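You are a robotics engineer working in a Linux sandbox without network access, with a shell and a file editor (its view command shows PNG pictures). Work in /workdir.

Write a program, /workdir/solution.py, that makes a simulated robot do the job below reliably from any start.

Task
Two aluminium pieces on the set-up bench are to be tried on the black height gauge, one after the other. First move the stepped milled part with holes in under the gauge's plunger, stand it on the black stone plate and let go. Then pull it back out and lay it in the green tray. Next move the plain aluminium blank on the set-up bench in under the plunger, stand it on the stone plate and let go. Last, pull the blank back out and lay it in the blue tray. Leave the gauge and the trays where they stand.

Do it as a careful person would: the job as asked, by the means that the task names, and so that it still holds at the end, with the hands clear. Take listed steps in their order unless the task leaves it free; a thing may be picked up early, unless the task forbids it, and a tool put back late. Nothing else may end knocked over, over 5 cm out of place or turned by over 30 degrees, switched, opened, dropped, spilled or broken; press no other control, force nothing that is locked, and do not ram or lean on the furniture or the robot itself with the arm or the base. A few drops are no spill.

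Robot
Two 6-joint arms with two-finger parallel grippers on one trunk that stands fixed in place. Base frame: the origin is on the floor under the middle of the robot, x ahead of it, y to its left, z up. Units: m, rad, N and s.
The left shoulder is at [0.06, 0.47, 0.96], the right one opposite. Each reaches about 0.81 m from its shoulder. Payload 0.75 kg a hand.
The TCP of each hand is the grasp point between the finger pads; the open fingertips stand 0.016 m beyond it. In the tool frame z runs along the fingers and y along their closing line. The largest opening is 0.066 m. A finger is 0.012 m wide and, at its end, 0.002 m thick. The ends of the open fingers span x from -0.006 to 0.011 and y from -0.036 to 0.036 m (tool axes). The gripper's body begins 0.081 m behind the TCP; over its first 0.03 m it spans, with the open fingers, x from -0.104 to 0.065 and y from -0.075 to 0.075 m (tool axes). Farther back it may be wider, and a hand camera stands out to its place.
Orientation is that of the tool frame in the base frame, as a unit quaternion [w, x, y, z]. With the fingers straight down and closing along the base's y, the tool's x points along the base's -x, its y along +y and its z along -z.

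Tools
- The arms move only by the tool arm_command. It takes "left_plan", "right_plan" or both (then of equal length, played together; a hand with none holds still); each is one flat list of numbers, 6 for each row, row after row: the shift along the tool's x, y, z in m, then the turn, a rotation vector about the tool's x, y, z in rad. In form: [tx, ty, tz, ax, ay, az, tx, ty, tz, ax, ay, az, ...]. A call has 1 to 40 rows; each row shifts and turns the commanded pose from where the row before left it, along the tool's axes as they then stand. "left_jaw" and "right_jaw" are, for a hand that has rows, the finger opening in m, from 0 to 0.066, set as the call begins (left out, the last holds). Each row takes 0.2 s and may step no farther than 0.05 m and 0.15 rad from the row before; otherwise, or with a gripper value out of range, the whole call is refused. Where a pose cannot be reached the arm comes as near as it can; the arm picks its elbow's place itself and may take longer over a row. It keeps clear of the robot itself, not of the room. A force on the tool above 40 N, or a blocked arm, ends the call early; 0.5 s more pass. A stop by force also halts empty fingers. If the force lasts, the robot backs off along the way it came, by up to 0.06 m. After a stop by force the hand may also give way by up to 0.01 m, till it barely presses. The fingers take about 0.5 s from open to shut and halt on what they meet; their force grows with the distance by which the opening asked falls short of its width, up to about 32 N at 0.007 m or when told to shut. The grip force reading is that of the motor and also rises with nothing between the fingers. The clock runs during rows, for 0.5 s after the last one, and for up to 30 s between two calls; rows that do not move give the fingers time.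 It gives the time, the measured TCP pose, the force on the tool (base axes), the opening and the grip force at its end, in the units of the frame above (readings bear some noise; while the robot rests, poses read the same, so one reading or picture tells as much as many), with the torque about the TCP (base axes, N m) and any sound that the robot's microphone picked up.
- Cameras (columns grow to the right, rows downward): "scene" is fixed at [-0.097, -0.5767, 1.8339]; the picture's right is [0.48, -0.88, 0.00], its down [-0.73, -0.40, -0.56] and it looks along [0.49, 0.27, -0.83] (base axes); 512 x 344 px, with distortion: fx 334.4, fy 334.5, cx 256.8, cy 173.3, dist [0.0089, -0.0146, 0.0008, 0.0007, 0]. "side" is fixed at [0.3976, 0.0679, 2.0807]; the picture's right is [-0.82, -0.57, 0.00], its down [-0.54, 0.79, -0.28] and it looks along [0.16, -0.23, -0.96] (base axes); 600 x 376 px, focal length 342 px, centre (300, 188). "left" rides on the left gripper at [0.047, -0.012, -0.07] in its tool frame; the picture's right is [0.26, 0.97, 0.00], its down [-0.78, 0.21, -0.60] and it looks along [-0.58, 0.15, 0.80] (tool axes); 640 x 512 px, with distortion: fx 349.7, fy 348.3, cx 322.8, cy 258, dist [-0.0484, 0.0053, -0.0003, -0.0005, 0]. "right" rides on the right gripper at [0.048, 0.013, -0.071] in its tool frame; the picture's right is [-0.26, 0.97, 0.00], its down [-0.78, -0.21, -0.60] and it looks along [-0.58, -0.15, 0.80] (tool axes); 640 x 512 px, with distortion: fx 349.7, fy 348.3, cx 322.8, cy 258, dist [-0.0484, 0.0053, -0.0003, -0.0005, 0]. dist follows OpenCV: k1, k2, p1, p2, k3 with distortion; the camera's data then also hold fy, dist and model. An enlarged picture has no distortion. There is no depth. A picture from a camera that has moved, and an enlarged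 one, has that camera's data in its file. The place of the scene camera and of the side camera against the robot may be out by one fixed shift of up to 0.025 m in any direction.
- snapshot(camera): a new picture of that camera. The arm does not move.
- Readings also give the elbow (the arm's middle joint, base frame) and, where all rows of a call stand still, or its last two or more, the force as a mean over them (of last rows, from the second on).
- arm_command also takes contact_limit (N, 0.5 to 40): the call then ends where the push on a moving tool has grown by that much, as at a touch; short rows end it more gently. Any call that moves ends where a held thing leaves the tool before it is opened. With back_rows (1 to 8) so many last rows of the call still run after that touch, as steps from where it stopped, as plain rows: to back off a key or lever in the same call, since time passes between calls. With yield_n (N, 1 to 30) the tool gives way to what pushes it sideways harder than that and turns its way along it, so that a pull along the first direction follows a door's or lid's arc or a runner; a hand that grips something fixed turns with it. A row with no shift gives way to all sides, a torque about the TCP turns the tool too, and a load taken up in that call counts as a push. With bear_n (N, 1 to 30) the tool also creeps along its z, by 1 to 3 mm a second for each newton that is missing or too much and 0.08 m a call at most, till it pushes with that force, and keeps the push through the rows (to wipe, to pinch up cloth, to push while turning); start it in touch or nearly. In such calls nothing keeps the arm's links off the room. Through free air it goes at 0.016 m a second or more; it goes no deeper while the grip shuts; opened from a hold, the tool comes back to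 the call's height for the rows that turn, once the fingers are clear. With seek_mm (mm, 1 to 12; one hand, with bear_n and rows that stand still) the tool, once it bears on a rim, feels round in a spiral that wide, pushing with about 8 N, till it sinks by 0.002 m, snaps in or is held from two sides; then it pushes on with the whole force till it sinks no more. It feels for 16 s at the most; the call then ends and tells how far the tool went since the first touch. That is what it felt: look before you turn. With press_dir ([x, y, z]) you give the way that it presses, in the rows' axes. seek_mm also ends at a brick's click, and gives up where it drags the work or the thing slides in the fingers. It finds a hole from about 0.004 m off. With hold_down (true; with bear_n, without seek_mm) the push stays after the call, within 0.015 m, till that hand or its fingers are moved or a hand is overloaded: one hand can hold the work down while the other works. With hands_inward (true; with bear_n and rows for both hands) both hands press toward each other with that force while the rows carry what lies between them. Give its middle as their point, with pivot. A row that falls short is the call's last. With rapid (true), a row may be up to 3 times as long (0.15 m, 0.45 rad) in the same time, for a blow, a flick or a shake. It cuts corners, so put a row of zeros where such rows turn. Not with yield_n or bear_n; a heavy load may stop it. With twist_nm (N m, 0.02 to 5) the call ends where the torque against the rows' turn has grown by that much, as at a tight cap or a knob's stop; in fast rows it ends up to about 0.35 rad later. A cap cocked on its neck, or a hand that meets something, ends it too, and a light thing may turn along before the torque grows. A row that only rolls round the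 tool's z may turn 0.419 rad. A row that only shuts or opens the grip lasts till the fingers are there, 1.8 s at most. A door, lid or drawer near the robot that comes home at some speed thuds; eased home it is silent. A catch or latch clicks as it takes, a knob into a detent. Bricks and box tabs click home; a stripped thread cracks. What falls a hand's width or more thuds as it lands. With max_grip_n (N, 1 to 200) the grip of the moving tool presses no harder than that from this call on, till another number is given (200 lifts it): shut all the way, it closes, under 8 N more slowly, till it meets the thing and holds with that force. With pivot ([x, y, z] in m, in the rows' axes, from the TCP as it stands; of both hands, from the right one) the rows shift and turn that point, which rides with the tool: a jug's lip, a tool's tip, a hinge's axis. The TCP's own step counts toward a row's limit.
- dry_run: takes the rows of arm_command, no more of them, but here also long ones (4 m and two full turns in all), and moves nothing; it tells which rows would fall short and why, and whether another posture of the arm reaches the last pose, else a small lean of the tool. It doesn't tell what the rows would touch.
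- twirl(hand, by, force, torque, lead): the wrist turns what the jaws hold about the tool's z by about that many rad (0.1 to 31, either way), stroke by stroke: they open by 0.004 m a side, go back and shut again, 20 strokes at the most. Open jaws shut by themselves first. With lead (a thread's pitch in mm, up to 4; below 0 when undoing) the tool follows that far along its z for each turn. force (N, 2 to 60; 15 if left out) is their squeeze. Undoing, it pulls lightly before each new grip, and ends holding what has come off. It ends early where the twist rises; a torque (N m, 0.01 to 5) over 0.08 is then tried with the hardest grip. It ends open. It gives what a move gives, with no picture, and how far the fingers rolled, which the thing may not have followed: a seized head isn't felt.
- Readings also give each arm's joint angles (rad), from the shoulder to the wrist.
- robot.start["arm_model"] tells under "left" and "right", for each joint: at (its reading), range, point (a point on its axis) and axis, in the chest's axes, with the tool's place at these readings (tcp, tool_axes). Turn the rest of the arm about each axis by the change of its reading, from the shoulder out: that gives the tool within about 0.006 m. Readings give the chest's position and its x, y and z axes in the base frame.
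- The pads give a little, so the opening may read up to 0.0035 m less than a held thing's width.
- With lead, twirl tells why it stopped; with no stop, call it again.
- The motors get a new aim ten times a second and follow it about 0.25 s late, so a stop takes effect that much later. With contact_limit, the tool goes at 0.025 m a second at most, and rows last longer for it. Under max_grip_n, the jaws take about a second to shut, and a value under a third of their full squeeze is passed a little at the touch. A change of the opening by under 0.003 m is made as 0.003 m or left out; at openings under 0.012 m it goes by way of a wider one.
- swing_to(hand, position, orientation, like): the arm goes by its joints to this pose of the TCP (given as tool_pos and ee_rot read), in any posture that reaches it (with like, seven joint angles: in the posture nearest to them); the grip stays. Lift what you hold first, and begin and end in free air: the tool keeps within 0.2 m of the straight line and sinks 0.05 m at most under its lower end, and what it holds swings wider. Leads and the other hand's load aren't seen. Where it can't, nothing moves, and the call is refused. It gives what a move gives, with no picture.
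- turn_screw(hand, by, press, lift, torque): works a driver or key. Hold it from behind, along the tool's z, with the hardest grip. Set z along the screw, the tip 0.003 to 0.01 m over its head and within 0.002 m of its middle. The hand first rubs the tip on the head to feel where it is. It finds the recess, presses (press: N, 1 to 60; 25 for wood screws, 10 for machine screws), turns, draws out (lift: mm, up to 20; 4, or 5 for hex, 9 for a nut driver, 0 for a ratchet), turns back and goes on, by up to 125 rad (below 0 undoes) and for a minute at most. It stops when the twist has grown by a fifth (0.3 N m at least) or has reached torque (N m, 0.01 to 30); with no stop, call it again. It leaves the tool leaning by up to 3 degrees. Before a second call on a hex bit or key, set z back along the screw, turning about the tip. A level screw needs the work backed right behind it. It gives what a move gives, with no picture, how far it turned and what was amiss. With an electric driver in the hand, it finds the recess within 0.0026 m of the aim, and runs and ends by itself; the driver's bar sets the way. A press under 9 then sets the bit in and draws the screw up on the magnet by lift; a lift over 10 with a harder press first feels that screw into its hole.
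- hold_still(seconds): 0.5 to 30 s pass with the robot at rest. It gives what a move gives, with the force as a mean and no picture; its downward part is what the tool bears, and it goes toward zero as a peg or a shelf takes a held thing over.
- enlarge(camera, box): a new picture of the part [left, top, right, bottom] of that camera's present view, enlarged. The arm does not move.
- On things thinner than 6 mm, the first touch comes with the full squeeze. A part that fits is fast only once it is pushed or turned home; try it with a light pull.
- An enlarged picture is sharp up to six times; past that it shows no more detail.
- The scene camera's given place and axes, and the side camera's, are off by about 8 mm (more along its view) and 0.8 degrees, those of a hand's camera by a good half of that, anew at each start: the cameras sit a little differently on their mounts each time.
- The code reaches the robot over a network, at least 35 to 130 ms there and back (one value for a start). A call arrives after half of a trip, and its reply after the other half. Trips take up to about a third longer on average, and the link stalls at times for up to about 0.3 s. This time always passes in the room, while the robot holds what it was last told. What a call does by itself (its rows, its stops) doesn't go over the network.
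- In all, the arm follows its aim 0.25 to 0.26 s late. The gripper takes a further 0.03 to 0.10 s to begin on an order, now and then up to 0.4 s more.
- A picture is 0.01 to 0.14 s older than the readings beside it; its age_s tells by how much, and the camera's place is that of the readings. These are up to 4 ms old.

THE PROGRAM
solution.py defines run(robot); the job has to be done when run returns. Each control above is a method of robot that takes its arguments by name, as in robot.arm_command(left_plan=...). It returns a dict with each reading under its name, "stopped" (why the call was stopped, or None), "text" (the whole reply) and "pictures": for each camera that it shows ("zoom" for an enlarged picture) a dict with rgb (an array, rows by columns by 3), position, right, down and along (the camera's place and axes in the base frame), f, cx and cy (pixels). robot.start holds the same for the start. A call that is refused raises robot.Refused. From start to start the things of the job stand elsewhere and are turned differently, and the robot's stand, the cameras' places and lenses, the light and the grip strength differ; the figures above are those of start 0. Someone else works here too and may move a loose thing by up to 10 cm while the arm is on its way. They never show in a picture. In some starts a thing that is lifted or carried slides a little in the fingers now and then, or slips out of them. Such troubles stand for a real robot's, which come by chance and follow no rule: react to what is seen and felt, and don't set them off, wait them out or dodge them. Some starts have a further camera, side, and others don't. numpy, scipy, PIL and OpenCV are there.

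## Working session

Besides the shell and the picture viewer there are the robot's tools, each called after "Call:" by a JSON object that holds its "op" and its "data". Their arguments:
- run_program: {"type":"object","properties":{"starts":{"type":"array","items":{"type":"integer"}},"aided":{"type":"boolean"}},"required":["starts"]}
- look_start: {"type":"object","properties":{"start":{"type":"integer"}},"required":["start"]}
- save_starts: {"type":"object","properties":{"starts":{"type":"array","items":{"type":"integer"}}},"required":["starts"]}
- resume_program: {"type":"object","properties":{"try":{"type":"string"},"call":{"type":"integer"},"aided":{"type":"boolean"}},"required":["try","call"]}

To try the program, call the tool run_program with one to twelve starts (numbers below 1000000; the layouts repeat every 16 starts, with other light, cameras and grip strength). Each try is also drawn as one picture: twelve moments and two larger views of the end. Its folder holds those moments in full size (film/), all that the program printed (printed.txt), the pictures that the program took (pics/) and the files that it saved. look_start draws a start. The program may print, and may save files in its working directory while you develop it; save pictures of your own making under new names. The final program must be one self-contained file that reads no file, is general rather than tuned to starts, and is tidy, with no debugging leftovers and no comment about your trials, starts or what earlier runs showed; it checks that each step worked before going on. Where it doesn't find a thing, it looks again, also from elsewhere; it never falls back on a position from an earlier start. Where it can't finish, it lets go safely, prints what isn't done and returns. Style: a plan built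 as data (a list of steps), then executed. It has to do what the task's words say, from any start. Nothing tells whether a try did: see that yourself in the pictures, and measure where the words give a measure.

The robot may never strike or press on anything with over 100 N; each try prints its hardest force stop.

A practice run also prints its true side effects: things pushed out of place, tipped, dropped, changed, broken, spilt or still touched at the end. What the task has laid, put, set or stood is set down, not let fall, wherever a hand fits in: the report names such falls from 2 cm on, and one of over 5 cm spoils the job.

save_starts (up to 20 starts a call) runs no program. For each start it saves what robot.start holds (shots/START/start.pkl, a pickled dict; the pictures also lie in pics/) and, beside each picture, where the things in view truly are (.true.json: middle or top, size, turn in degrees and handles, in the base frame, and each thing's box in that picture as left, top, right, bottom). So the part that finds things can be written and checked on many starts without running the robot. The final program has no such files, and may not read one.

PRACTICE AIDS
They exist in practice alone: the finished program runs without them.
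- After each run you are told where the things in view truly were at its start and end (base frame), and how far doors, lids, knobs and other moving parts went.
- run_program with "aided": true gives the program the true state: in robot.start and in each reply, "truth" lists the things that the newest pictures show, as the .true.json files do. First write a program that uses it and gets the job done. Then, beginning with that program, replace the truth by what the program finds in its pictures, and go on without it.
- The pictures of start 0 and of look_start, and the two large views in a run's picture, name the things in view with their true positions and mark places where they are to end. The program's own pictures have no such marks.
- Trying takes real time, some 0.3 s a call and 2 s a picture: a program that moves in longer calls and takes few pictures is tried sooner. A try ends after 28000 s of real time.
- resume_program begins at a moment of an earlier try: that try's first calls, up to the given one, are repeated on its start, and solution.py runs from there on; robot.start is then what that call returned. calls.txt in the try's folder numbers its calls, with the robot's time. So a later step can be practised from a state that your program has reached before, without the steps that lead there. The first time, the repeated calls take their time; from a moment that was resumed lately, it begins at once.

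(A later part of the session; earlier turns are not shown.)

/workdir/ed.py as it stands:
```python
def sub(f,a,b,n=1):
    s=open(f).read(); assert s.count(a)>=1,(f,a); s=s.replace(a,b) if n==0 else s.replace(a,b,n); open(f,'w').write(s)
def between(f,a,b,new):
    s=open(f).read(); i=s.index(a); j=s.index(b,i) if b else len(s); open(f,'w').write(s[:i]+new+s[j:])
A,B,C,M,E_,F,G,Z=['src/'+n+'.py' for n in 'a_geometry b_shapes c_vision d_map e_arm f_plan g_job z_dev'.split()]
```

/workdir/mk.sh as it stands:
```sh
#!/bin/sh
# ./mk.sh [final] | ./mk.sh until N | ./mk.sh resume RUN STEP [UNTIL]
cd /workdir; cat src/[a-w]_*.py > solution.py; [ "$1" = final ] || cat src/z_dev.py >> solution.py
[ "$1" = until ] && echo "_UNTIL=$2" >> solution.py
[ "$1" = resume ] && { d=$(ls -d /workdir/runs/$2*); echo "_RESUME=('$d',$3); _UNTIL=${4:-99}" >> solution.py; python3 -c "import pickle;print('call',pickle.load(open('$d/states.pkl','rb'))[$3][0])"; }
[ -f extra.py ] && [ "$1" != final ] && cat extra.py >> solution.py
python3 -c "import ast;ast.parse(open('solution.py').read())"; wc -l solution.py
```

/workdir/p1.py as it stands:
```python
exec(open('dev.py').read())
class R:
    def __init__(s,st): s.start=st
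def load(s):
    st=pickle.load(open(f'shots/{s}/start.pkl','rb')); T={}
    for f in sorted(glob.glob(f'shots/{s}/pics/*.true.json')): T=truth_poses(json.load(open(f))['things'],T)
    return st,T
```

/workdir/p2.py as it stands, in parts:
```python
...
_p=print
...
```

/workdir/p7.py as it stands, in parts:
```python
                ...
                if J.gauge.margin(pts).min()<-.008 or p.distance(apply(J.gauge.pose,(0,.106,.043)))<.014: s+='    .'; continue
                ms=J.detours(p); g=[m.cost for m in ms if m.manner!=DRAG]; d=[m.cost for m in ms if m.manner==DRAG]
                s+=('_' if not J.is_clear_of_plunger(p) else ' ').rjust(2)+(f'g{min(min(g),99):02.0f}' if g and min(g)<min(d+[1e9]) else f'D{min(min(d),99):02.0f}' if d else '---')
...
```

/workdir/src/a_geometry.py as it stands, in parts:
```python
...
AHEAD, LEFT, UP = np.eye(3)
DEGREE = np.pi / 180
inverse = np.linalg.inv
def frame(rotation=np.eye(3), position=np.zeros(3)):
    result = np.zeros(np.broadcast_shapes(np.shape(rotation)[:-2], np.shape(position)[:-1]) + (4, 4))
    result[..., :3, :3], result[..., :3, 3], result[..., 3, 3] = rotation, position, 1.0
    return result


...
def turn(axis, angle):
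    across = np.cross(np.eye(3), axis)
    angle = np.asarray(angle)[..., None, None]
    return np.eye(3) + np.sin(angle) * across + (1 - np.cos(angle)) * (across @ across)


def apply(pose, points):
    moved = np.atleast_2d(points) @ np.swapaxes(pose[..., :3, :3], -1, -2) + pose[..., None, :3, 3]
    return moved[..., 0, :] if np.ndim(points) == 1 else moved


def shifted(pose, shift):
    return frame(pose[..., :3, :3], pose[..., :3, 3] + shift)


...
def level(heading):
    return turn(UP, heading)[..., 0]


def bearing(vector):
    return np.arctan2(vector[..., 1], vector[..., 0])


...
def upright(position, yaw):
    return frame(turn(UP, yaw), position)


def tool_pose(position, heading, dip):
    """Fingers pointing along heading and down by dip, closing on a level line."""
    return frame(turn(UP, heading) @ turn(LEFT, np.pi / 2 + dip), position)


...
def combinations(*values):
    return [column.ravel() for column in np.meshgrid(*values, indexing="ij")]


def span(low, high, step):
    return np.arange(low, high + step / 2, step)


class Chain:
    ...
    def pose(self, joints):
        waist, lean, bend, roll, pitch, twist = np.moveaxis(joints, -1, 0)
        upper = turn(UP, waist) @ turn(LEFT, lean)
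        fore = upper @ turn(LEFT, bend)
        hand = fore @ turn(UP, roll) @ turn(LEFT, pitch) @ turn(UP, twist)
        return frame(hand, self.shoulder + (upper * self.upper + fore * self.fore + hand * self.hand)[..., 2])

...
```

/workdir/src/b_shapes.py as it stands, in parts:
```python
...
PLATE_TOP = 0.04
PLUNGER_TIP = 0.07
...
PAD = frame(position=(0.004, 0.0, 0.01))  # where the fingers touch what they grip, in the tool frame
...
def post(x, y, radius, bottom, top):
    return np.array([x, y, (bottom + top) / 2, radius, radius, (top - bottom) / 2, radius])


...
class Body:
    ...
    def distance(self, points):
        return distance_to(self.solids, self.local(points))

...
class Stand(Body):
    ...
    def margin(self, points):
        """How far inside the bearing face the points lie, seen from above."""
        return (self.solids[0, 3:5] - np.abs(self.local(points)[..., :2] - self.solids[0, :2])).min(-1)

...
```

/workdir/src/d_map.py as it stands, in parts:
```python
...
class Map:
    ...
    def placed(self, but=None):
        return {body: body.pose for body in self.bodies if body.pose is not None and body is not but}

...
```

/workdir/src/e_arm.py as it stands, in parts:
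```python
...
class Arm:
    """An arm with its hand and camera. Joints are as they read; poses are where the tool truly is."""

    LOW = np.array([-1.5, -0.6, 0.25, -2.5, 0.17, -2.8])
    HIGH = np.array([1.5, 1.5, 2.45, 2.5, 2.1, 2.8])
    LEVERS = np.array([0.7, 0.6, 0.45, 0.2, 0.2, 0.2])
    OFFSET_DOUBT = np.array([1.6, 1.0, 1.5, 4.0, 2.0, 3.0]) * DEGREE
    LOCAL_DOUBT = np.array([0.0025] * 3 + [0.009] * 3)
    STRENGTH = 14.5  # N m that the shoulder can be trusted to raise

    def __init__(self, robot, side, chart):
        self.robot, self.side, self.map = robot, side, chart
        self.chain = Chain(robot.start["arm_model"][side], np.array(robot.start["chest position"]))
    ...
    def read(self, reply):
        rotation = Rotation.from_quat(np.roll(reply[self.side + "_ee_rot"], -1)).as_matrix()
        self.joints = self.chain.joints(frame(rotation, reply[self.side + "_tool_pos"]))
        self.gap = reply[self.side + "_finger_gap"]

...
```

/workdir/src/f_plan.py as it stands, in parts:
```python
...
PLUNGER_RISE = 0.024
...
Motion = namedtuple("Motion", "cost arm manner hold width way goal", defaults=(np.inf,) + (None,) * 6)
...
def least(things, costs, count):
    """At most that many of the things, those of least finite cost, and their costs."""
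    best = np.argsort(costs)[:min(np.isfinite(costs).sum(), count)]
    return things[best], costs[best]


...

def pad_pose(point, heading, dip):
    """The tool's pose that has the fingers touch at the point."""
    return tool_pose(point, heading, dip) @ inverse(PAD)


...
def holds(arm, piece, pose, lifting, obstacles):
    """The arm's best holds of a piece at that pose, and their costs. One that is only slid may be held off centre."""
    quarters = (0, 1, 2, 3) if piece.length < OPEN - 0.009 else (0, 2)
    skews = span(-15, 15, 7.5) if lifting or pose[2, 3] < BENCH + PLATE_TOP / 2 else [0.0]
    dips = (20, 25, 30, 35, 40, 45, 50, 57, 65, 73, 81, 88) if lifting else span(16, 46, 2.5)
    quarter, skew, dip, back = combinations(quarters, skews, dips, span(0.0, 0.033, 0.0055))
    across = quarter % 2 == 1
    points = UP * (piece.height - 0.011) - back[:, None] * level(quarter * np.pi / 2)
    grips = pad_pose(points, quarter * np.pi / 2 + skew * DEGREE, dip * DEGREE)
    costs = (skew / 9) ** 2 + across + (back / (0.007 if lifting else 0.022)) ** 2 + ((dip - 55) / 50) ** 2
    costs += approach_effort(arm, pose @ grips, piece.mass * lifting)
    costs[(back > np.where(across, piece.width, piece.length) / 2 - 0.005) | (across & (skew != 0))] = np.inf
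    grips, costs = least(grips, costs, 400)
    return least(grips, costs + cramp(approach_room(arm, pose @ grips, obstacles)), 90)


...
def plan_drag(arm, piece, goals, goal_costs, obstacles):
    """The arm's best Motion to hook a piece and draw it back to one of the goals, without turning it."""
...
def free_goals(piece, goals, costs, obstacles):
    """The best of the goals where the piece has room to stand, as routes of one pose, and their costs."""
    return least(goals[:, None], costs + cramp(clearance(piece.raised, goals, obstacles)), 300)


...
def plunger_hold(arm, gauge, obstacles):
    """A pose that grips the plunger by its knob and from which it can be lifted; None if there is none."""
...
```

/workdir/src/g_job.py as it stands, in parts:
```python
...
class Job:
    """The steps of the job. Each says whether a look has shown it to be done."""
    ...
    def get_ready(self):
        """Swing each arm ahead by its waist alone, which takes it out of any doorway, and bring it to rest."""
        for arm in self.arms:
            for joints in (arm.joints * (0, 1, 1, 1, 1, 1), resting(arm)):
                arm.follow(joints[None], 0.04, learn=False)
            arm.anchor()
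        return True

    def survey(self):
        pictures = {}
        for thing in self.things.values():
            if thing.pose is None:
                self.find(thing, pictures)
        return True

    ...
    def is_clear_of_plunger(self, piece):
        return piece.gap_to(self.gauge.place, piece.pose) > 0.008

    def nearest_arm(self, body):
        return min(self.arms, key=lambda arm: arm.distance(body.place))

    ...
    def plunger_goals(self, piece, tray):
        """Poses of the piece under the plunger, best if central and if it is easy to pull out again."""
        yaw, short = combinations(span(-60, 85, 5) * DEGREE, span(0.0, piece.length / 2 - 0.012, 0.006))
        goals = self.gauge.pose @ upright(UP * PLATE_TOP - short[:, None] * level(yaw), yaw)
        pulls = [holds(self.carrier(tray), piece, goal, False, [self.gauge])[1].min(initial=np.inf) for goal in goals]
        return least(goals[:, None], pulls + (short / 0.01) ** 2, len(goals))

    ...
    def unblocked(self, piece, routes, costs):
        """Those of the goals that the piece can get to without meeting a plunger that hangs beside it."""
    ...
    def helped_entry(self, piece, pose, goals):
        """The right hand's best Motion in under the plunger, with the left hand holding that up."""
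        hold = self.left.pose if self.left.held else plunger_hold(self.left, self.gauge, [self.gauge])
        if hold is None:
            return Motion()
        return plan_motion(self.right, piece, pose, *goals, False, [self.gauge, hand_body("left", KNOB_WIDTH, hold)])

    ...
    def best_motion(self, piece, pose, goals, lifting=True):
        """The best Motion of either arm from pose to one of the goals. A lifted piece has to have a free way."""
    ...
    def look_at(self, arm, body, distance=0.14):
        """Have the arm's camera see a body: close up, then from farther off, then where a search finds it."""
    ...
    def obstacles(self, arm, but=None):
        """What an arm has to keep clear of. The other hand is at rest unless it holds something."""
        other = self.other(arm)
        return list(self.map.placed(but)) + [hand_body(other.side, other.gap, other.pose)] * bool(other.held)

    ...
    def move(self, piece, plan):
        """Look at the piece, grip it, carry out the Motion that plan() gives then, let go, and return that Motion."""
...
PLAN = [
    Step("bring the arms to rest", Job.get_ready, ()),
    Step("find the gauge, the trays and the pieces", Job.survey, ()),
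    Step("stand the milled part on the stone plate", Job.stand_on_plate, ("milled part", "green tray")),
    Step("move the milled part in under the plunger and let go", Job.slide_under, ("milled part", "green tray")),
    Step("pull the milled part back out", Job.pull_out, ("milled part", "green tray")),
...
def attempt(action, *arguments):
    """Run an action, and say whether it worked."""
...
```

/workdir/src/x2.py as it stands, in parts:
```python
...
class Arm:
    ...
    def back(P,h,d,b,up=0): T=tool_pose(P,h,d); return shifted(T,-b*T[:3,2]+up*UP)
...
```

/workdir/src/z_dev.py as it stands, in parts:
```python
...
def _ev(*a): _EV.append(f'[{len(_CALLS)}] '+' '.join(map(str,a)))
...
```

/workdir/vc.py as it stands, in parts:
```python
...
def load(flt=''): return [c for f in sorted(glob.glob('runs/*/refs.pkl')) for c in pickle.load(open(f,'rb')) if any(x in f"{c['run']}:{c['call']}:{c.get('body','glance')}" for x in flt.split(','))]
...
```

```bash
cd /workdir && python3 - <<'E'
from ed import *
sub(F,'''    quarter, skew, dip, back = combinations(quarters, skews, dips, span(0.0, 0.033, 0.0055))
    across = quarter % 2 == 1
    points = UP * (piece.height - 0.011) - back[:, None] * level(quarter * np.pi / 2)
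    grips = pad_pose(points, quarter * np.pi / 2 + skew * DEGREE, dip * DEGREE)
    costs = (skew / 9) ** 2 + across + (back / (0.007 if lifting else 0.022)) ** 2 + ((dip - 55) / 50) ** 2
''','''    quarter, skew, dip, back, flip = combinations(quarters, skews, dips, span(0.0, 0.033, 0.0055), (0, 1))
    across = quarter % 2 == 1
    points = UP * (piece.height - 0.011) - back[:, None] * level(quarter * np.pi / 2)
    grips = pad_pose(points, quarter * np.pi / 2 + skew * DEGREE, dip * DEGREE, flip * np.pi)
    costs = (skew / 9) ** 2 + across + (back / (0.007 if lifting else 0.022)) ** 2 + ((dip - 55) / 50) ** 2 + 12 * flip
''')
sub(F,'span(16, 46, 2.5)','[*span(16, 46, 2.5), 50, 55]')
sub(F,'''def pad_pose(point, heading, dip):
    """The tool's pose that has the fingers touch at the point."""
    return tool_pose(point, heading, dip) @ inverse(PAD)''','''def pad_pose(point, heading, dip, roll=0.0):
    """The tool's pose that has the fingers touch at the point."""
    return tool_pose(point, heading, dip) @ frame(turn(UP, roll)) @ inverse(PAD)''')
sub(F,"grips, costs = least(grips, costs, 400)","grips, costs = least(grips, costs, 1500)")
sub(E_,"-2.8])","-2.95])"); sub(E_,"2.1, 2.8])","2.1, 2.95])")
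E
sed -i 's/g=\[m.cost for m in ms if m.manner!=DRAG\]/g=[m.cost for m in ms if m.manner!=DRAG]/' p7.py
(timeout 570 python3 p7.py 9 > o1.txt 2>&1 & timeout 570 python3 p7.py 15 > o2.txt 2>&1; wait); cat o1.txt o2.txt | head -30
```

```text
layout 9 (60, 55)
  40   ---  ---  ---  ---  ---  ---   |    .    .    .    .    .    .   |
  25   ---  ---  --- _---  ---  ---   |  ---  --- _--- _--- _g28  g25   |
  10     .    . _D46 _D48 _g24 _g23   |    . _--- _D60 _g17 _g18 _g24   |
 -10     .    .  g09 _g10 _g14 _g14   |    .    . _g25 _g15 _g15 _g12   |
 -30     .  g05  g06  g05 _g07  g11   |    .  g19  g18 _g17 _g11 _g12   |
layout 15 (67, 0)
  40   ---  ---  g33  ---  g08  g04   |    .  --- _--- _g26 _g31 _D32   |
  25     .  ---  --- _---  g06  g05   |    .  g08 _--- _g05 _g05 _D30   |
  10     .    . _g16 _g06 _g05 _g04   |    .  g06 _g08 _g04 _g04 _g05   |
 -10     .  D25 _g05 _g04 _g02 _g02   |    .  g04 _g05 _g03 _g03 _g03   |
 -30     .  g03  g03  g03  g02  g02   |    .  g03 _g04 _g03 _g02 _g02   |
```

```bash
cd /workdir && cp old3/src_rake/*.py src/ && cat src/z_dev.py | head -120; cat drop.py | head -30
```

```text
import pickle as _pk, traceback as _tb
_EV=[]; _CALLS=[]; _TRUTH={}
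def _ev(*a): _EV.append(f'[{len(_CALLS)}] '+' '.join(map(str,a)))
def _f(v,k=1e3): return ','.join(f'{x*k:.0f}' for x in np.ravel(v))
def _tr(r):
    for t in reversed(r.get('truth') or []): _TRUTH[t['name']]=t
class _Rec:
    def __init__(s,r): s.r=r; s.start=r.start; s.Refused=r.Refused; _tr(r.start)
    def __getattr__(s,n):
        def call(**k):
            r=getattr(s.r,n)(**k); _CALLS.append((n,k,r)); _tr(r)
            if r.get('stopped') or any('reach' in x for x in r): _ev('STOP',str(r.get('stopped'))[:110],{x:r[x] for x in r if 'reach' in x},[r[s+'_joint angles'][3] for s in('right','left') if s+'_plan' in k or k.get('hand')==s])
            if 'sound' in r: _ev('SOUND',r['sound'])
            return r
        return call
def _wrap(cls,name,after):
    old=cls.__dict__[name]; static=isinstance(old,staticmethod); old=getattr(cls,name)
    def new(*a,**k):
        n=len(_CALLS); r=old(*a,**k); after(r,n,*a,**k); return r
    setattr(cls,name,staticmethod(new) if static else new)
def _rel(body,M):
    t=_TRUTH.get({'blank':'aluminium blank'}.get(body.name,body.name)); g=_TRUTH.get('gauge plate')
    if not(t and g and 'centre' in t and M.bodies[1].pose is not None): return ''
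    return f"true {_f(np.array(t['centre'][:2])-g['top'][:2])};{wrapped(t['yaw']+90,180):.0f} z{t['foot_top_z'][0]:.3f} tilt{t.get('tilt')}"
def _est(b,M): return f"est {_f((apply(b.pose,UP*getattr(b,'height',0)/2)-M.bodies[1].place)[:2])};{np.degrees(wrapped(b.yaw,np.pi)):.0f}"+(f' TILT{tilt_of(b.pose)/DEGREE:.0f}' if b.is_tilted else '') if M.bodies[1].pose is not None else ''
_sight=Map.sight; _FITS=[]
_wrap(Map,'learn',lambda r,n,M,fit:_FITS.append(fit))
def _s(M,view,body,radius,*x):
    a=view.eye; rel=inverse(body.pose)@a.pose; _FITS.clear(); ok=_sight(M,view,body,radius,*x)
    _ev('  see',a.side[0],body.name[:6],f'q{_FITS[-1].quality[body]:.2f}' if ok else 'FAIL','jump',_f((inverse(body.pose)@a.pose)[:3,3]-rel[:3,3]),_est(body,M) if isinstance(body,Piece) else '',_rel(body,M),'plunger %s'%_TRUTH['gauge plunger']['now'] if _TRUTH.get('gauge plunger',{}).get('now') else ''); return ok
Map.sight=_s
_wrap(Job,'find',lambda r,n,J,b,p=None:_ev('found',b.name,f'q{_FITS[-1].quality[b]:.2f}',_FITS[-1].view.eye.__dict__.get('name','hand'),_est(b,J.map),_rel(b,J.map)))
_wrap(Arm,'settle',lambda r,n,a,pose,tolerance=0,tries=0:_ev('    settle',a.side[0],len(_CALLS)-n,'err',_f(difference(a.pose,pose)[:3]),'bend %.2f pitch %.2f'%(a.joints[2],a.joints[4]),'F',_f(_CALLS[-1][2].get(a.side+'_wrist_force',[]),1)))
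_wrap(Arm,'jaw',lambda r,n,a,o,f=0:_ev('   jaw',a.side[0],_f(a.gap),_CALLS[-1][2][a.side+'_gripper_force']))
def _desc(m,J):
    dip=lambda P: np.degrees(np.arcsin(-P[2,2])); g=m.goal[:3,3]; ref=min([J.gauge,J.things['green tray'],J.things['blue tray']],key=lambda b:np.linalg.norm(b.place-g))
    return f"{'W' if len(m.way)>1 else dict(lift='C',slide='S',drag='D')[m.manner]}{m.arm.side[0]} c{m.cost:.0f} d{dip(m.hold):.0f}/{dip(m.way[-1]):.0f} h{np.degrees(wrapped(bearing(m.hold[:,2]),np.pi)):.0f} b{np.hypot(*(m.hold@PAD)[:2,3])*1e3:.0f} {ref.name[:2]}({_f((g-ref.place)[:2])};{np.degrees(wrapped(bearing(m.goal[:,0]),np.pi)):.0f})"+(f' w{m.width*1e3:.0f} to tilt {tilt_of(m.goal)/DEGREE:.0f}' if J.things['blank'].is_tilted or J.things['milled part'].is_tilted else '')
_mv=Job.move
def _m(J,piece,plan):
    last=[None]
    def p():
        m=plan(); d=_desc(m,J) if m.arm else 'none'
        _ev('PLAN',piece.name[:6],d); return m
    return _mv(J,piece,p)
Job.move=_m
_gl=Job.glance
def _g(J,a):
    p=a.pose; _FITS.clear(); _gl(J,a); _ev('  glance',f'q{_FITS[-1].overall:.2f} jump '+_f((a.pose-p)[:3,3]) if _FITS else 'none',_rel(a.held.body,J.map),'est',_f((a.pose@inverse(a.held.hold))[:3,3]-J.gauge.place))
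Job.glance=_g
_wrap(Job,'drag',lambda r,n,J,a,p,h,e:_ev('DRAGGED',_est(p,J.map)))
_print=print
def print(*a):
    _ev(*a)
    if a[0]!='Done:': _print(*a)
_STATES={}; _CASES=[]; _RESUME=None; _UNTIL=99
import io as _io
def _dump(o):
    class P(_pk.Pickler):
        def persistent_id(s,x):
            if type(x).__name__=='_Rec': return 'robot'
            if isinstance(x,type) and globals().get(x.__name__) is x and x.__module__==Job.__module__: return x.__name__
    f=_io.BytesIO(); P(f).dump(o); return f.getvalue()
def _load(b,robot):
    class U(_pk.Unpickler):
        def persistent_load(s,x): return robot if x=='robot' else globals()[x]
    return U(_io.BytesIO(b)).load()
_hv=Job.hand_view
def _h(J,arm):
    v=_hv(J,arm); M=J.map; pl=M.placed()
    _CASES.append(dict(call=len(_CALLS),side=arm.side,pose=v.pose,mount=arm.mount,gap=arm.gap,joints=arm.joints,errors=arm.errors,prior=M.prior(v,pl)[1],placed={b.name:p for b,p in pl.items()},
        held=arm.held and (arm.held.body.name,arm.held.hold),screens=[(b.name,p) for b,p in v.screens.items()])); return v
Job.hand_view=_h
_s0=Map.sight
def _s1(M,view,body,radius,*x):
    ok=_s0(M,view,body,radius,*x)
    if _CASES: _CASES[-1].update(body=body.name,radius=radius,ok=ok,after=(view.eye.pose@view.eye.mount,body.pose))
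    return ok
Map.sight=_s1
_sf=Map.search_fallen; _FALLS=[]; _CHEAT=False
def _sf1(M,looks,piece,radius):
    t=_TRUTH.get({'blank':'aluminium blank'}.get(piece.name,piece.name)); old=Map.tumbled; centre=t and np.array(t['centre'])-_TRUTH['gauge plate']['top']+UP*.04+M.bodies[1].place
    _FALLS.append(dict(call=len(_CALLS),name=piece.name,guess=piece.pose,placed={b.name:p for b,p in M.placed().items()},t=t,centre=centre,
        looks=[({k:x for k,x in v.__dict__.items() if k not in('eye','screens')},v.eye.__dict__.get('name',v.eye.__dict__.get('side')),pr,cam) for v,pr,cam in looks]))
    _pk.dump(_FALLS,open('falls.pkl','wb'))
    if _CHEAT:
        a,b=combinations(span(0,355,5)*DEGREE,span(0,175,5)*DEGREE)
        Map.tumbled=lambda *x: frame(turn(UP,a)@turn(AHEAD,t['tilt']*DEGREE)@turn(UP,b),centre)@frame(position=-UP*piece.height/2)
    ok=_sf(M,looks,piece,radius); Map.tumbled=old; _ev('FALLEN',ok,len(looks),_est(piece,M),_rel(piece,M)); return ok
Map.search_fallen=_sf1
def _step(i,step):
    def act(J,*a):
        if i>_UNTIL: raise SystemExit
        if i not in _STATES: _STATES[i]=(len(_CALLS),_dump(J))
        return step.action(J,*a)
    return step._replace(action=act)
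PLAN[:]=[_step(i,s) for i,s in enumerate(PLAN)]
_run=run
def run(robot):
    global Job
    try:
        rec=_Rec(robot)
        if _RESUME:
            n,b=_pk.load(open(_RESUME[0]+'/states.pkl','rb'))[_RESUME[1]]; J=_load(b,rec); _CALLS.extend([('old',{},{})]*n); del PLAN[:_RESUME[1]]
            for b,new in zip(J.map.bodies,(Tray("blue tray",2),Gauge(),Tray("green tray",1),milled_part(),blank())): b.__dict__.update({**new.__dict__,'pose':b.pose})
            Job.__new__=staticmethod(lambda c,r:J); Job.__init__=lambda s,r:None
        _run(rec)
    except SystemExit: pass
    except Exception: _ev(_tb.format_exc()); _print(_tb.format_exc()[-600:])
    finally:
        if type(robot).__name__!='Replay':
            open('ev.txt','w').write('\n'.join(_EV)+'\n'); _pk.dump((robot.start,_CALLS),open('calls.pkl','wb')); _pk.dump(_STATES,open('states.pkl','wb')); _pk.dump(_CASES,open('cases.pkl','wb'))

def _exp(J,piece,tray):
    old=Job.set_down
    def drop(J,arm):
        arm.reach(shifted(arm.pose,UP*.01),.004); arm.jaw(OPEN); Job.set_down=old; raise Setback('DROPPED')
    for x,y,yaw in _DROPS:
        goals=J.gauge.pose@upright(np.array([x/1e3,y/1e3,PLATE_TOP]),(yaw+span(-20,20,10))*DEGREE); Job.set_down=drop
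        attempt(J.move,piece,lambda:J.best_motion(piece,piece.pose,(goals[:,None],np.abs(span(-2,2,1))))); Job.set_down=old
        ok=any(attempt(J.recover) for _ in range(3)); _ev('RESULT',ok)
        if not ok: break
        if not any(attempt(J.recover) and attempt(J.carry,piece,lambda:J.plate_goals(piece,J.right)) is None for _ in range(3)): break
    raise SystemExit
PLAN[_RESUME[1]]=PLAN[_RESUME[1]]._replace(action=_exp)
```

```bash
cd /workdir && cat > rake.py <<'E'
def _rake(J,piece):
    arm=J.nearest_arm(piece); J.look_at(arm,piece)
    def plan():
        d,a=combinations((.03,.04),bearing(arm.chain.shoulder-piece.place)+span(-40,40,20)*DEGREE)
        goals,costs=J.unblocked(piece,*free_goals(piece,shifted(piece.pose,level(a)*d[:,None]),0*d,J.map.placed(but=piece)))
        return plan_drag(arm,piece,goals,costs,J.obstacles(arm,piece))
    m=J.move(piece,plan); J.look_at(arm,piece); _ev('RAKED',piece.name,m.cost)
def _exp(J,piece,tray):
    for p in (piece,J.things['blank']): attempt(_rake,J,p)
    goals=J.gauge.pose@upright(np.array([-.01,-.04,PLATE_TOP]),span(-20,20,10)*DEGREE)
    attempt(J.move,piece,lambda:J.best_motion(piece,piece.pose,(goals[:,None],np.abs(span(-2,2,1)))))
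    attempt(_rake,J,piece)
    raise SystemExit
PLAN[2]=PLAN[2]._replace(action=_exp)
E
cp rake.py extra.py; ./mk.sh
```

```text
2047 solution.py
```

Call:
{"op": "run_program", "data": {"starts": [50,57,63], "aided": true}}

```text
start 50: the program ran to its end; ended at 293 s after 120 calls; force stops 0; side effects: none; picture: runs/041_start50/film.png
truly, at the start (base frame, m): milled part middle [0.61, -0.268, 0.873], turned -180.0 degrees; gauge plate top [0.62, 0.007, 0.89], turned -90.0 degrees; green parts tray top [0.591, 0.435, 0.854], turned 91.0 degrees; aluminium blank middle [0.592, -0.424, 0.87], turned 75.0 degrees; blue blank tray top [0.64, -0.218, 0.854], turned -90.0 degrees; start button middle [-0.025, -0.648, 1.105], slid to -0.0 (shut 0.0, open 0.004); gauge plunger middle [0.62, 0.007, 1.081], slid to -0.0 (shut 0.0, open 0.07); height gauge middle [0.62, 0.042, 0.995], turned -90.0 degrees; emergency stop button middle [-0.095, -0.628, 1.02], slid to 0.0 (shut 0.0, open 0.008)
truly, at the end (base frame, m): milled part middle [0.609, -0.033, 0.909], turned 111.0 degrees; gauge plate top [0.62, 0.007, 0.89], turned -90.0 degrees; green parts tray top [0.591, 0.435, 0.854], turned 91.0 degrees; aluminium blank middle [0.563, -0.499, 0.87], turned 73.0 degrees; blue blank tray top [0.614, -0.222, 0.854], turned -91.0 degrees; gauge data button middle [0.62, -0.011, 1.044], slid to -0.0 (shut 0.0, open 0.002); gauge plunger middle [0.62, 0.007, 1.081], slid to -0.0 (shut 0.0, open 0.07); height gauge middle [0.62, 0.042, 0.995], turned -90.0 degrees; blue blank tray middle [0.614, -0.222, 0.861], turned -91.0 degrees; green parts tray middle [0.591, 0.435, 0.861], turned 91.0 degrees; bench vise right jaw middle [0.848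, -0.37, 0.995], slid to 0.0 (shut 0.0, open 0.006)
truly, parts that move: start button slides from 0 (shut) to 4 (open) mm: -0 at the start, -0 to -0 on the way, -0 at the end; gauge plunger slides from 0 (shut) to 70 (open) mm: -0 at the start, -0 to -0 on the way, -0 at the end; emergency stop button slides from 0 (shut) to 8 (open) mm: 0 at the start, 0 to 0 on the way, 0 at the end; bench vise right jaw slides from 0 (shut) to 6 (open) mm: 0 at the start, 0 to 0 on the way, 0 at the end; bench vise lever turns from -35 (shut) to 35 (open) degrees: 35 at the start, 35 to 35 on the way, 35 at the end; gauge data button slides from 0 (shut) to 2 (open) mm: -0 at the start, -0 to -0 on the way, -0 at the end; bench vise left jaw slides from 0 (shut) to 6 (open) mm: 0 at the start, 0 to 0 on the way, 0 at the end
Setback: the blank does not keep its place
Setback: the milled part does not keep its place

start 57: the program ran to its end; ended at 349 s after 121 calls; force stops 0; side effects: none; picture: runs/041_start57/film.png
truly, at the start (base frame, m): milled part middle [0.644, -0.2, 0.873], turned 180.0 degrees; gauge plate top [0.654, 0.075, 0.89], turned -90.0 degrees; green parts tray top [0.609, 0.405, 0.854], turned 81.0 degrees; aluminium blank middle [0.665, -0.463, 0.87], turned 53.0 degrees; blue blank tray top [0.674, -0.15, 0.854], turned -90.0 degrees; vise clamp switch middle [-0.042, -0.64, 1.19], turned to -45.0 degrees (shut -45.0, open 45.0); gauge plunger middle [0.654, 0.075, 1.081], slid to -0.0 (shut 0.0, open 0.07); gauge data button middle [0.654, 0.057, 1.044], slid to -0.0 (shut 0.0, open 0.002); emergency stop button middle [-0.095, -0.628, 1.02], slid to 0.0 (shut 0.0, open 0.008); main switch middle [-0.042, -0.64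, 1.285], turned to 45.0 degrees (shut -45.0, open 45.0); height gauge middle [0.654, 0.11, 0.995], turned -90.0 degrees
truly, at the end (base frame, m): milled part middle [0.609, 0.054, 0.909], turned 111.0 degrees; gauge plate top [0.654, 0.075, 0.89], turned -90.0 degrees; green parts tray top [0.609, 0.405, 0.854], turned 81.0 degrees; aluminium blank middle [0.665, -0.463, 0.87], turned 53.0 degrees; blue blank tray top [0.651, -0.153, 0.854], turned -91.0 degrees; gauge plunger middle [0.654, 0.075, 1.081], slid to -0.0 (shut 0.0, open 0.07); height gauge middle [0.654, 0.11, 0.995], turned -90.0 degrees; blue blank tray middle [0.651, -0.153, 0.861], turned -91.0 degrees; green parts tray middle [0.609, 0.405, 0.861], turned 81.0 degrees; start button middle [-0.025, -0.648, 1.105], slid to -0.0 (shut 0.0, open 0.004); vise clamp switch middle [-0.042, -0.64, 1.19], turned to -45.0 degrees (shut -45.0, open 45.0)
truly, parts that move: vise clamp switch turns from -45 (shut) to 45 (open) degrees: -45 at the start, -45 to -45 on the way, -45 at the end; gauge plunger slides from 0 (shut) to 70 (open) mm: -0 at the start, -0 to -0 on the way, -0 at the end; gauge data button slides from 0 (shut) to 2 (open) mm: -0 at the start, -0 to -0 on the way, -0 at the end; emergency stop button slides from 0 (shut) to 8 (open) mm: 0 at the start, 0 to 0 on the way, 0 at the end; main switch turns from -45 (shut) to 45 (open) degrees: 45 at the start, 45 to 45 on the way, 45 at the end; bench vise right jaw slides from 0 (shut) to 6 (open) mm: 0 at the start, 0 to 0 on the way, 0 at the end; bench vise lever turns from -35 (shut) to 35 (open) degrees: 35 at the start, 35 to 35 on the way, 35 at the end; bench vise left jaw slides from 0 (shut) to 6 (open) mm: 0 at the start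, 0 to 0 on the way, 0 at the end
Setback: the blank does not keep its place

start 63: the program ran to its end; ended at 361 s after 135 calls; force stops 0; side effects: none; picture: runs/041_start63/film.png
truly, at the start (base frame, m): milled part middle [0.61, -0.306, 0.873], turned 180.0 degrees; gauge plate top [0.62, -0.031, 0.89], turned -90.0 degrees; green parts tray top [0.62, 0.332, 0.854], turned 97.0 degrees; aluminium blank middle [0.726, -0.435, 0.87], turned 73.0 degrees; blue blank tray top [0.64, -0.256, 0.854], turned -90.0 degrees; gauge plunger middle [0.62, -0.031, 1.081], slid to -0.0 (shut 0.0, open 0.07); gauge data button middle [0.62, -0.049, 1.044], slid to -0.0 (shut 0.0, open 0.002); height gauge middle [0.62, 0.004, 0.995], turned -90.0 degrees; blue blank tray middle [0.64, -0.256, 0.861], turned -90.0 degrees
truly, at the end (base frame, m): milled part middle [0.611, -0.073, 0.909], turned 110.0 degrees; gauge plate top [0.62, -0.031, 0.89], turned -90.0 degrees; green parts tray top [0.62, 0.332, 0.854], turned 97.0 degrees; aluminium blank middle [0.699, -0.429, 0.87], turned 72.0 degrees; blue blank tray top [0.611, -0.257, 0.854], turned -91.0 degrees; gauge data button middle [0.62, -0.049, 1.044], slid to -0.0 (shut 0.0, open 0.002); gauge plunger middle [0.62, -0.031, 1.081], slid to -0.0 (shut 0.0, open 0.07); height gauge middle [0.62, 0.004, 0.995], turned -90.0 degrees; blue blank tray middle [0.611, -0.257, 0.861], turned -91.0 degrees; green parts tray middle [0.62, 0.332, 0.861], turned 97.0 degrees; bench vise right jaw middle [0.847, -0.37, 0.995], slid to 0.0 (shut 0.0, open 0.006)
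truly, parts that move: gauge plunger slides from 0 (shut) to 70 (open) mm: -0 at the start, -0 to -0 on the way, -0 at the end; gauge data button slides from 0 (shut) to 2 (open) mm: -0 at the start, -0 to -0 on the way, -0 at the end; bench vise right jaw slides from 0 (shut) to 6 (open) mm: 0 at the start, 0 to 0 on the way, 0 at the end; bench vise lever turns from -35 (shut) to 35 (open) degrees: 35 at the start, 35 to 35 on the way, 35 at the end; bench vise left jaw slides from 0 (shut) to 6 (open) mm: 0 at the start, 0 to 0 on the way, 0 at the end; parts scale tare button slides from 0 (shut) to 2 (open) mm: -0 at the start, -0 to -0 on the way, -0 at the end; air supply lever turns from -35 (shut) to 35 (open) degrees: -35 at the start, -35 to -35 on the way, -35 at the end
Setback: the milled part does not keep its place
```

```bash
cd /workdir && for s in 50 57 63; do echo == $s; grep -E "PLAN|DRAG|RAKED|Setback|see .*(milled|blank)" runs/041_start$s/ev.txt | cut -c1-130 | head -42; done | head -100
```

```text
== 50
[36]   see r milled q0.70 jump -1,-6,1 est -6,-279;-89 true -10,-275;-90 z0.854 tilt0 
[36] PLAN milled Dr c0 d51/51 h-87 b24 bl(-63,-49;-89)
[38]   see r milled q0.66 jump -1,-0,0 est -5,-279;90 true -10,-275;-90 z0.854 tilt0 
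[38] PLAN milled Dr c0 d51/51 h-86 b24 bl(-61,-49;90)
[41]   see r milled q0.59 jump 1,-3,-1 est -5,-279;90 true -10,-275;-90 z0.854 tilt0 
[48] DRAGGED est -34,-283;90
[50]   see r milled q0.67 jump -1,-1,1 est -36,-280;-89 true -40,-278;-90 z0.854 tilt0 
[50] RAKED milled part 0.12623704941804892
[52]   see r blank q0.69 jump 2,-2,-1 est -22,-434;-15 true -28,-431;-15 z0.850 tilt0 
[52] PLAN blank Dr c0 d51/51 h-4 b50 bl(-87,-195;-15)
[54]   see r blank q0.72 jump -2,-0,0 est -20,-435;-15 true -28,-431;-15 z0.850 tilt0 
[54] PLAN blank Dr c0 d51/51 h-4 b50 bl(-75,-198;-15)
[57]   see r blank FAIL jump 0,0,0 est -20,-435;-15 true -57,-506;-17 z0.850 tilt0 
[59]   see r blank q0.74 jump 13,77,-2 est -53,-509;-17 true -57,-506;-17 z0.850 tilt0 
[59] PLAN blank Dr c0 d56/56 h-2 b50 bl(-107,-268;-17)
[62]   see r blank FAIL jump 0,0,0 est -53,-509;-17 true -57,-506;-17 z0.850 tilt0 
[64]   see r blank q0.71 jump 0,2,-1 est -54,-510;-16 true -57,-506;-17 z0.850 tilt0 
[64] PLAN blank Dr c0 d56/56 h-3 b50 bl(-108,-269;-16)
[67]   see r blank FAIL jump 0,0,0 est -54,-510;-16 true -57,-506;-17 z0.850 tilt0 
[69]   see r blank q0.73 jump 0,-0,-1 est -54,-510;-16 true -57,-506;-17 z0.850 tilt0 
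[69] PLAN blank Dr c0 d56/56 h-3 b50 bl(-108,-269;-16)
[72]   see r blank FAIL jump 0,0,0 est -54,-510;-16 true -57,-506;-17 z0.850 tilt0 
[74]   see r blank q0.73 jump 0,-0,-1 est -54,-509;-16 true -57,-506;-17 z0.850 tilt0 
[74] Setback: the blank does not keep its place
[74] PLAN milled Cr c6 d40/40 h0 b6 ga(-10,-40;20)
[76]   see r milled q0.68 jump 1,0,1 est -37,-278;-89 true -40,-278;-90 z0.854 tilt0 
[76] PLAN milled Cr c6 d40/40 h0 b6 ga(-10,-40;20)
[79]   see r milled q0.77 jump 0,-3,0 est -38,-279;-89 true -40,-278;-90 z0.854 tilt0 
[98]   see r milled q0.73 jump 2,2,-1 est -12,-39;22 true -11,-40;21 z0.890 tilt0 
[98] PLAN milled Dr c3 d36/36 h9 b36 ga(-36,-57;22)
[100]   see r milled q0.73 jump 0,0,-0 est -13,-39;22 true -11,-40;21 z0.890 tilt0 
[100] PLAN milled Dr c3 d36/36 h9 b36 ga(-36,-57;22)
[103]   see r milled FAIL jump 0,0,0 est -13,-39;22 true -11,-40;21 z0.890 tilt0 
[105]   see r milled q0.75 jump 0,1,-0 est -13,-39;22 true -11,-40;21 z0.890 tilt0 
[105] PLAN milled Dr c3 d36/36 h9 b36 ga(-36,-57;22)
[108]   see r milled FAIL jump 0,0,0 est -13,-39;22 true -11,-40;21 z0.890 tilt0 
[110]   see r milled q0.74 jump 0,1,-0 est -13,-39;22 true -11,-40;21 z0.890 tilt0 
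[110] PLAN milled Dr c3 d36/36 h9 b36 ga(-36,-58;22)
[113]   see r milled FAIL jump 0,0,0 est -13,-39;22 true -11,-40;21 z0.890 tilt0 
[115]   see r milled q0.74 jump 0,1,-1 est -13,-39;22 true -11,-40;21 z0.890 tilt0 
[115] PLAN milled Dr c3 d36/36 h9 b36 ga(-36,-58;22)
[118]   see r milled FAIL jump 0,0,0 est -13,-39;22 true -11,-40;21 z0.890 tilt0 
== 57
[31]   see r milled q0.66 jump 7,14,1 est -7,-277;-89 true -10,-275;-90 z0.854 tilt0 
[31] PLAN milled Dr c0 d51/51 h90 b24 bl(-61,-51;-89)
[33]   see r milled q0.68 jump -1,0,1 est -7,-278;-89 true -10,-275;-90 z0.854 tilt0 
[33] PLAN milled Dr c0 d51/51 h-90 b24 bl(-60,-52;-89)
[36]   see r milled FAIL jump 0,0,0 est -7,-278;-89 true -10,-275;-90 z0.854 tilt0 
[38]   see r milled q0.69 jump -1,-0,1 est -7,-278;-89 true -10,-275;-90 z0.854 tilt0 
[38] PLAN milled Dr c0 d51/51 h-90 b24 bl(-60,-53;-89)
[41]   see r milled q0.46 jump 1,-1,-0 est -7,-279;-89 true -10,-275;-90 z0.854 tilt0 
[48] DRAGGED est -35,-284;-89
[50]   see r milled q0.63 jump -7,8,1 est -24,-278;-90 true -35,-278;89 z0.854 tilt0 
[50] RAKED milled part 0.09575021686180496
[52]   see r blank q0.79 jump -13,-12,1 est 23,-539;-37 true 11,-538;-37 z0.850 tilt0 
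[52] PLAN blank Dr c0 d51/51 h-2 b50 bl(-24,-292;-37)
[54]   see r blank q0.81 jump 0,1,1 est 22,-539;-37 true 11,-538;-37 z0.850 tilt0 
[54] PLAN blank Dr c0 d51/51 h-2 b50 bl(-24,-292;-37)
[57]   see r blank FAIL jump 0,0,0 est 22,-539;-37 true 11,-538;-37 z0.850 tilt0 
[59]   see r blank q0.83 jump -0,1,2 est 22,-539;-37 true 11,-538;-37 z0.850 tilt0 
[59] PLAN blank Dr c0 d51/51 h-3 b50 bl(-25,-292;-37)
[62]   see r blank FAIL jump 0,0,0 est 22,-539;-37 true 11,-538;-37 z0.850 tilt0 
[64]   see r blank q0.83 jump -0,1,1 est 21,-539;-37 true 11,-538;-37 z0.850 tilt0 
[64] PLAN blank Dr c0 d51/51 h-3 b50 bl(-25,-291;-37)
[67]   see r blank FAIL jump 0,0,0 est 21,-539;-37 true 11,-538;-37 z0.850 tilt0 
[69]   see r blank q0.83 jump -0,1,1 est 21,-539;-37 true 11,-538;-37 z0.850 tilt0 
[69] PLAN blank Dr c0 d51/51 h-3 b50 bl(-25,-291;-37)
[72]   see r blank FAIL jump 0,0,0 est 21,-539;-37 true 11,-538;-37 z0.850 tilt0 
[74]   see r blank q0.84 jump -0,0,1 est 21,-538;-37 true 11,-538;-37 z0.850 tilt0 
[74] Setback: the blank does not keep its place
[74] PLAN milled Cr c14 d30/20 h-8 b6 ga(-10,-40;20)
[76]   see r milled q0.65 jump -0,-3,0 est -21,-277;-90 true -35,-278;89 z0.854 tilt0 
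[76] PLAN milled Cr c13 d30/20 h-8 b6 ga(-9,-41;20)
[79]   see r milled q0.65 jump -3,-7,-2 est -25,-278;90 true -35,-278;89 z0.854 tilt0 
[104]   see l milled q0.57 jump 2,-0,-0 est -12,-43;21 true -12,-44;20 z0.890 tilt0 
[104] PLAN milled Dl c8 d41/41 h-58 b21 ga(-44,-19;21)
[106]   see l milled q0.55 jump 0,-0,-0 est -12,-43;21 true -12,-44;20 z0.890 tilt0 
[106] PLAN milled Dl c8 d41/41 h-58 b21 ga(-44,-19;21)
[111]   see l milled q0.54 jump 1,1,0 est -12,-44;21 true -12,-44;20 z0.890 tilt0 
[119] DRAGGED est -46,-19;21
[121]   see l milled q0.64 jump 1,1,0 est -46,-20;21 true -45,-21;21 z0.890 tilt0 
[121] RAKED milled part 7.5504595966114545
== 63
[31]   see r milled q0.72 jump 8,-1,0 est -13,-279;-90 true -10,-275;-90 z0.854 tilt0 
[31] PLAN milled Dr c0 d51/51 h-90 b24 bl(-61,-47;-90)
[33]   see r milled q0.73 jump 1,-0,-0 est -13,-278;90 true -10,-275;-90 z0.854 tilt0 
[33] PLAN milled Dr c0 d51/51 h-90 b24 bl(-61,-47;90)
[36]   see r milled FAIL jump 0,0,0 est -13,-278;90 true -10,-275;-90 z0.854 tilt0 
[38]   see r milled q0.72 jump 1,0,1 est -13,-278;-90 true -10,-275;-90 z0.854 tilt0 
[38] PLAN milled Dr c0 d51/51 h-90 b24 bl(-61,-47;-90)
[41]   see r milled FAIL jump 0,0,0 est -13,-278;-90 true -10,-275;-90 z0.854 tilt0 
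[43]   see r milled q0.71 jump 1,-0,0 est -13,-278;-90 true -10,-275;-90 z0.854 tilt0 
[43] PLAN milled Dr c0 d51/51 h-90 b24 bl(-61,-47;-90)
[46]   see r milled q0.42 jump -1,-0,-1 est -13,-279;89 true -10,-275;-90 z0.854 tilt0 
[53] DRAGGED est -45,-279;89
[55]   see r milled q0.73 jump 0,0,1 est -45,-277;-89 true -44,-275;-90 z0.854 tilt0 
[55] RAKED milled part 0.09605822127316833
[57]   see r blank q0.84 jump -7,-1,-1 est 105,-409;-17 true 106,-404;-17 z0.850 tilt0 
[57] PLAN blank Dr c1 d41/41 h3 b49 bl(58,-171;-17)
```

```bash
cd /workdir && cat > p9.py <<'E'
# coverage with the plunger held high
exec(open('p2.py').read().split("if __name__")[0])
YAW={0:(52,-15),1:(60,30),4:(67,60),5:(75,90),6:(60,60),7:(-60,-45),8:(60,22),9:(60,55),15:(67,0),12:(67,45)}
RISE=float(sys.argv[1]); PLUNGER_RISE=RISE
for L in map(int,sys.argv[2:]):
    st,T=load(L); J=Job(R(st)); J.get_ready(); J.survey(); rows={}
    hold=plunger_hold(J.left,J.gauge,[J.gauge]); _p('hold',hold is not None)
    J.gauge.solids[7]=post(0,0,.004,PLUNGER_TIP+RISE,.181)
    for k,(name,tray) in enumerate((('milled part','green tray'),('blank','blue tray'))):
        p=J.things[name]; old=p.pose
        for x in (40,25,10):
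            s=''
            for y in (70,50,30,10,-10,-25):
                p.pose=J.gauge.pose@upright((x/1e3,y/1e3,PLATE_TOP),YAW[L][k]*DEGREE); pts=apply(p.pose,p.points)
                if J.gauge.margin(pts).min()<-.008 or p.distance(apply(J.gauge.pose,(0,.106,.043)))<.014: s+='    .'; continue
                m=J.helped_entry(p,p.pose,J.plunger_goals(p,J.things[tray])) if hold is not None else Motion()
                s+=('_' if not J.is_clear_of_plunger(p) else ' ').rjust(2)+(f'h{min(m.cost,99):02.0f}' if m.arm else '---')
            rows[x]=rows.get(x,'')+s+'   |'
        p.pose=old
    _p('layout',L,YAW[L]); [_p(f'{x:4d}',r) for x,r in rows.items()]; sys.stdout.flush()
E
(timeout 570 python3 p9.py .05 9 4 > o1.txt 2>&1 & timeout 570 python3 p9.py .05 15 8 > o2.txt 2>&1; wait); cat o1.txt o2.txt | head -30
```

```text
hold True
layout 9 (60, 55)
  40   ---  ---  ---  ---  ---  ---   |    .    .    .    .    .    .   |
  25   ---  ---  --- _---  ---  ---   |  ---  --- _--- _--- _h08  h07   |
  10     .    . _--- _--- _h09 _h08   |    . _--- _--- _h10 _h07 _h07   |
hold True
layout 4 (67, 60)
  40   ---  ---  ---  h04  h03  h02   |  ---  --- _h05 _h02  h01  h01   |
  25     .  ---  h13 _h03  h02  h02   |  ---  --- _h05 _h02 _h01  h01   |
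  10     .    . _h06 _h02 _h02 _h02   |    .    . _h04 _h01 _h01 _h01   |
hold True
layout 15 (67, 0)
  40   ---  ---  h11  h03  h02  h02   |    .  --- _h08 _h06 _h04 _h03   |
  25     .  ---  h08 _h02  h02  h02   |    .  --- _h03 _h03 _h02 _h02   |
  10     .    . _h06 _h02 _h02 _h02   |    .  h04 _h02 _h01 _h01 _h01   |
hold True
layout 8 (60, 22)
  40   ---  ---  ---  ---  ---  ---   |    .    .    .    .    .    .   |
  25   ---  ---  --- _---  ---  h08   |  ---  --- _--- _--- _h09 _h07   |
  10     .    . _--- _--- _h07 _h07   |    .  --- _--- _--- _h06 _h06   |
```

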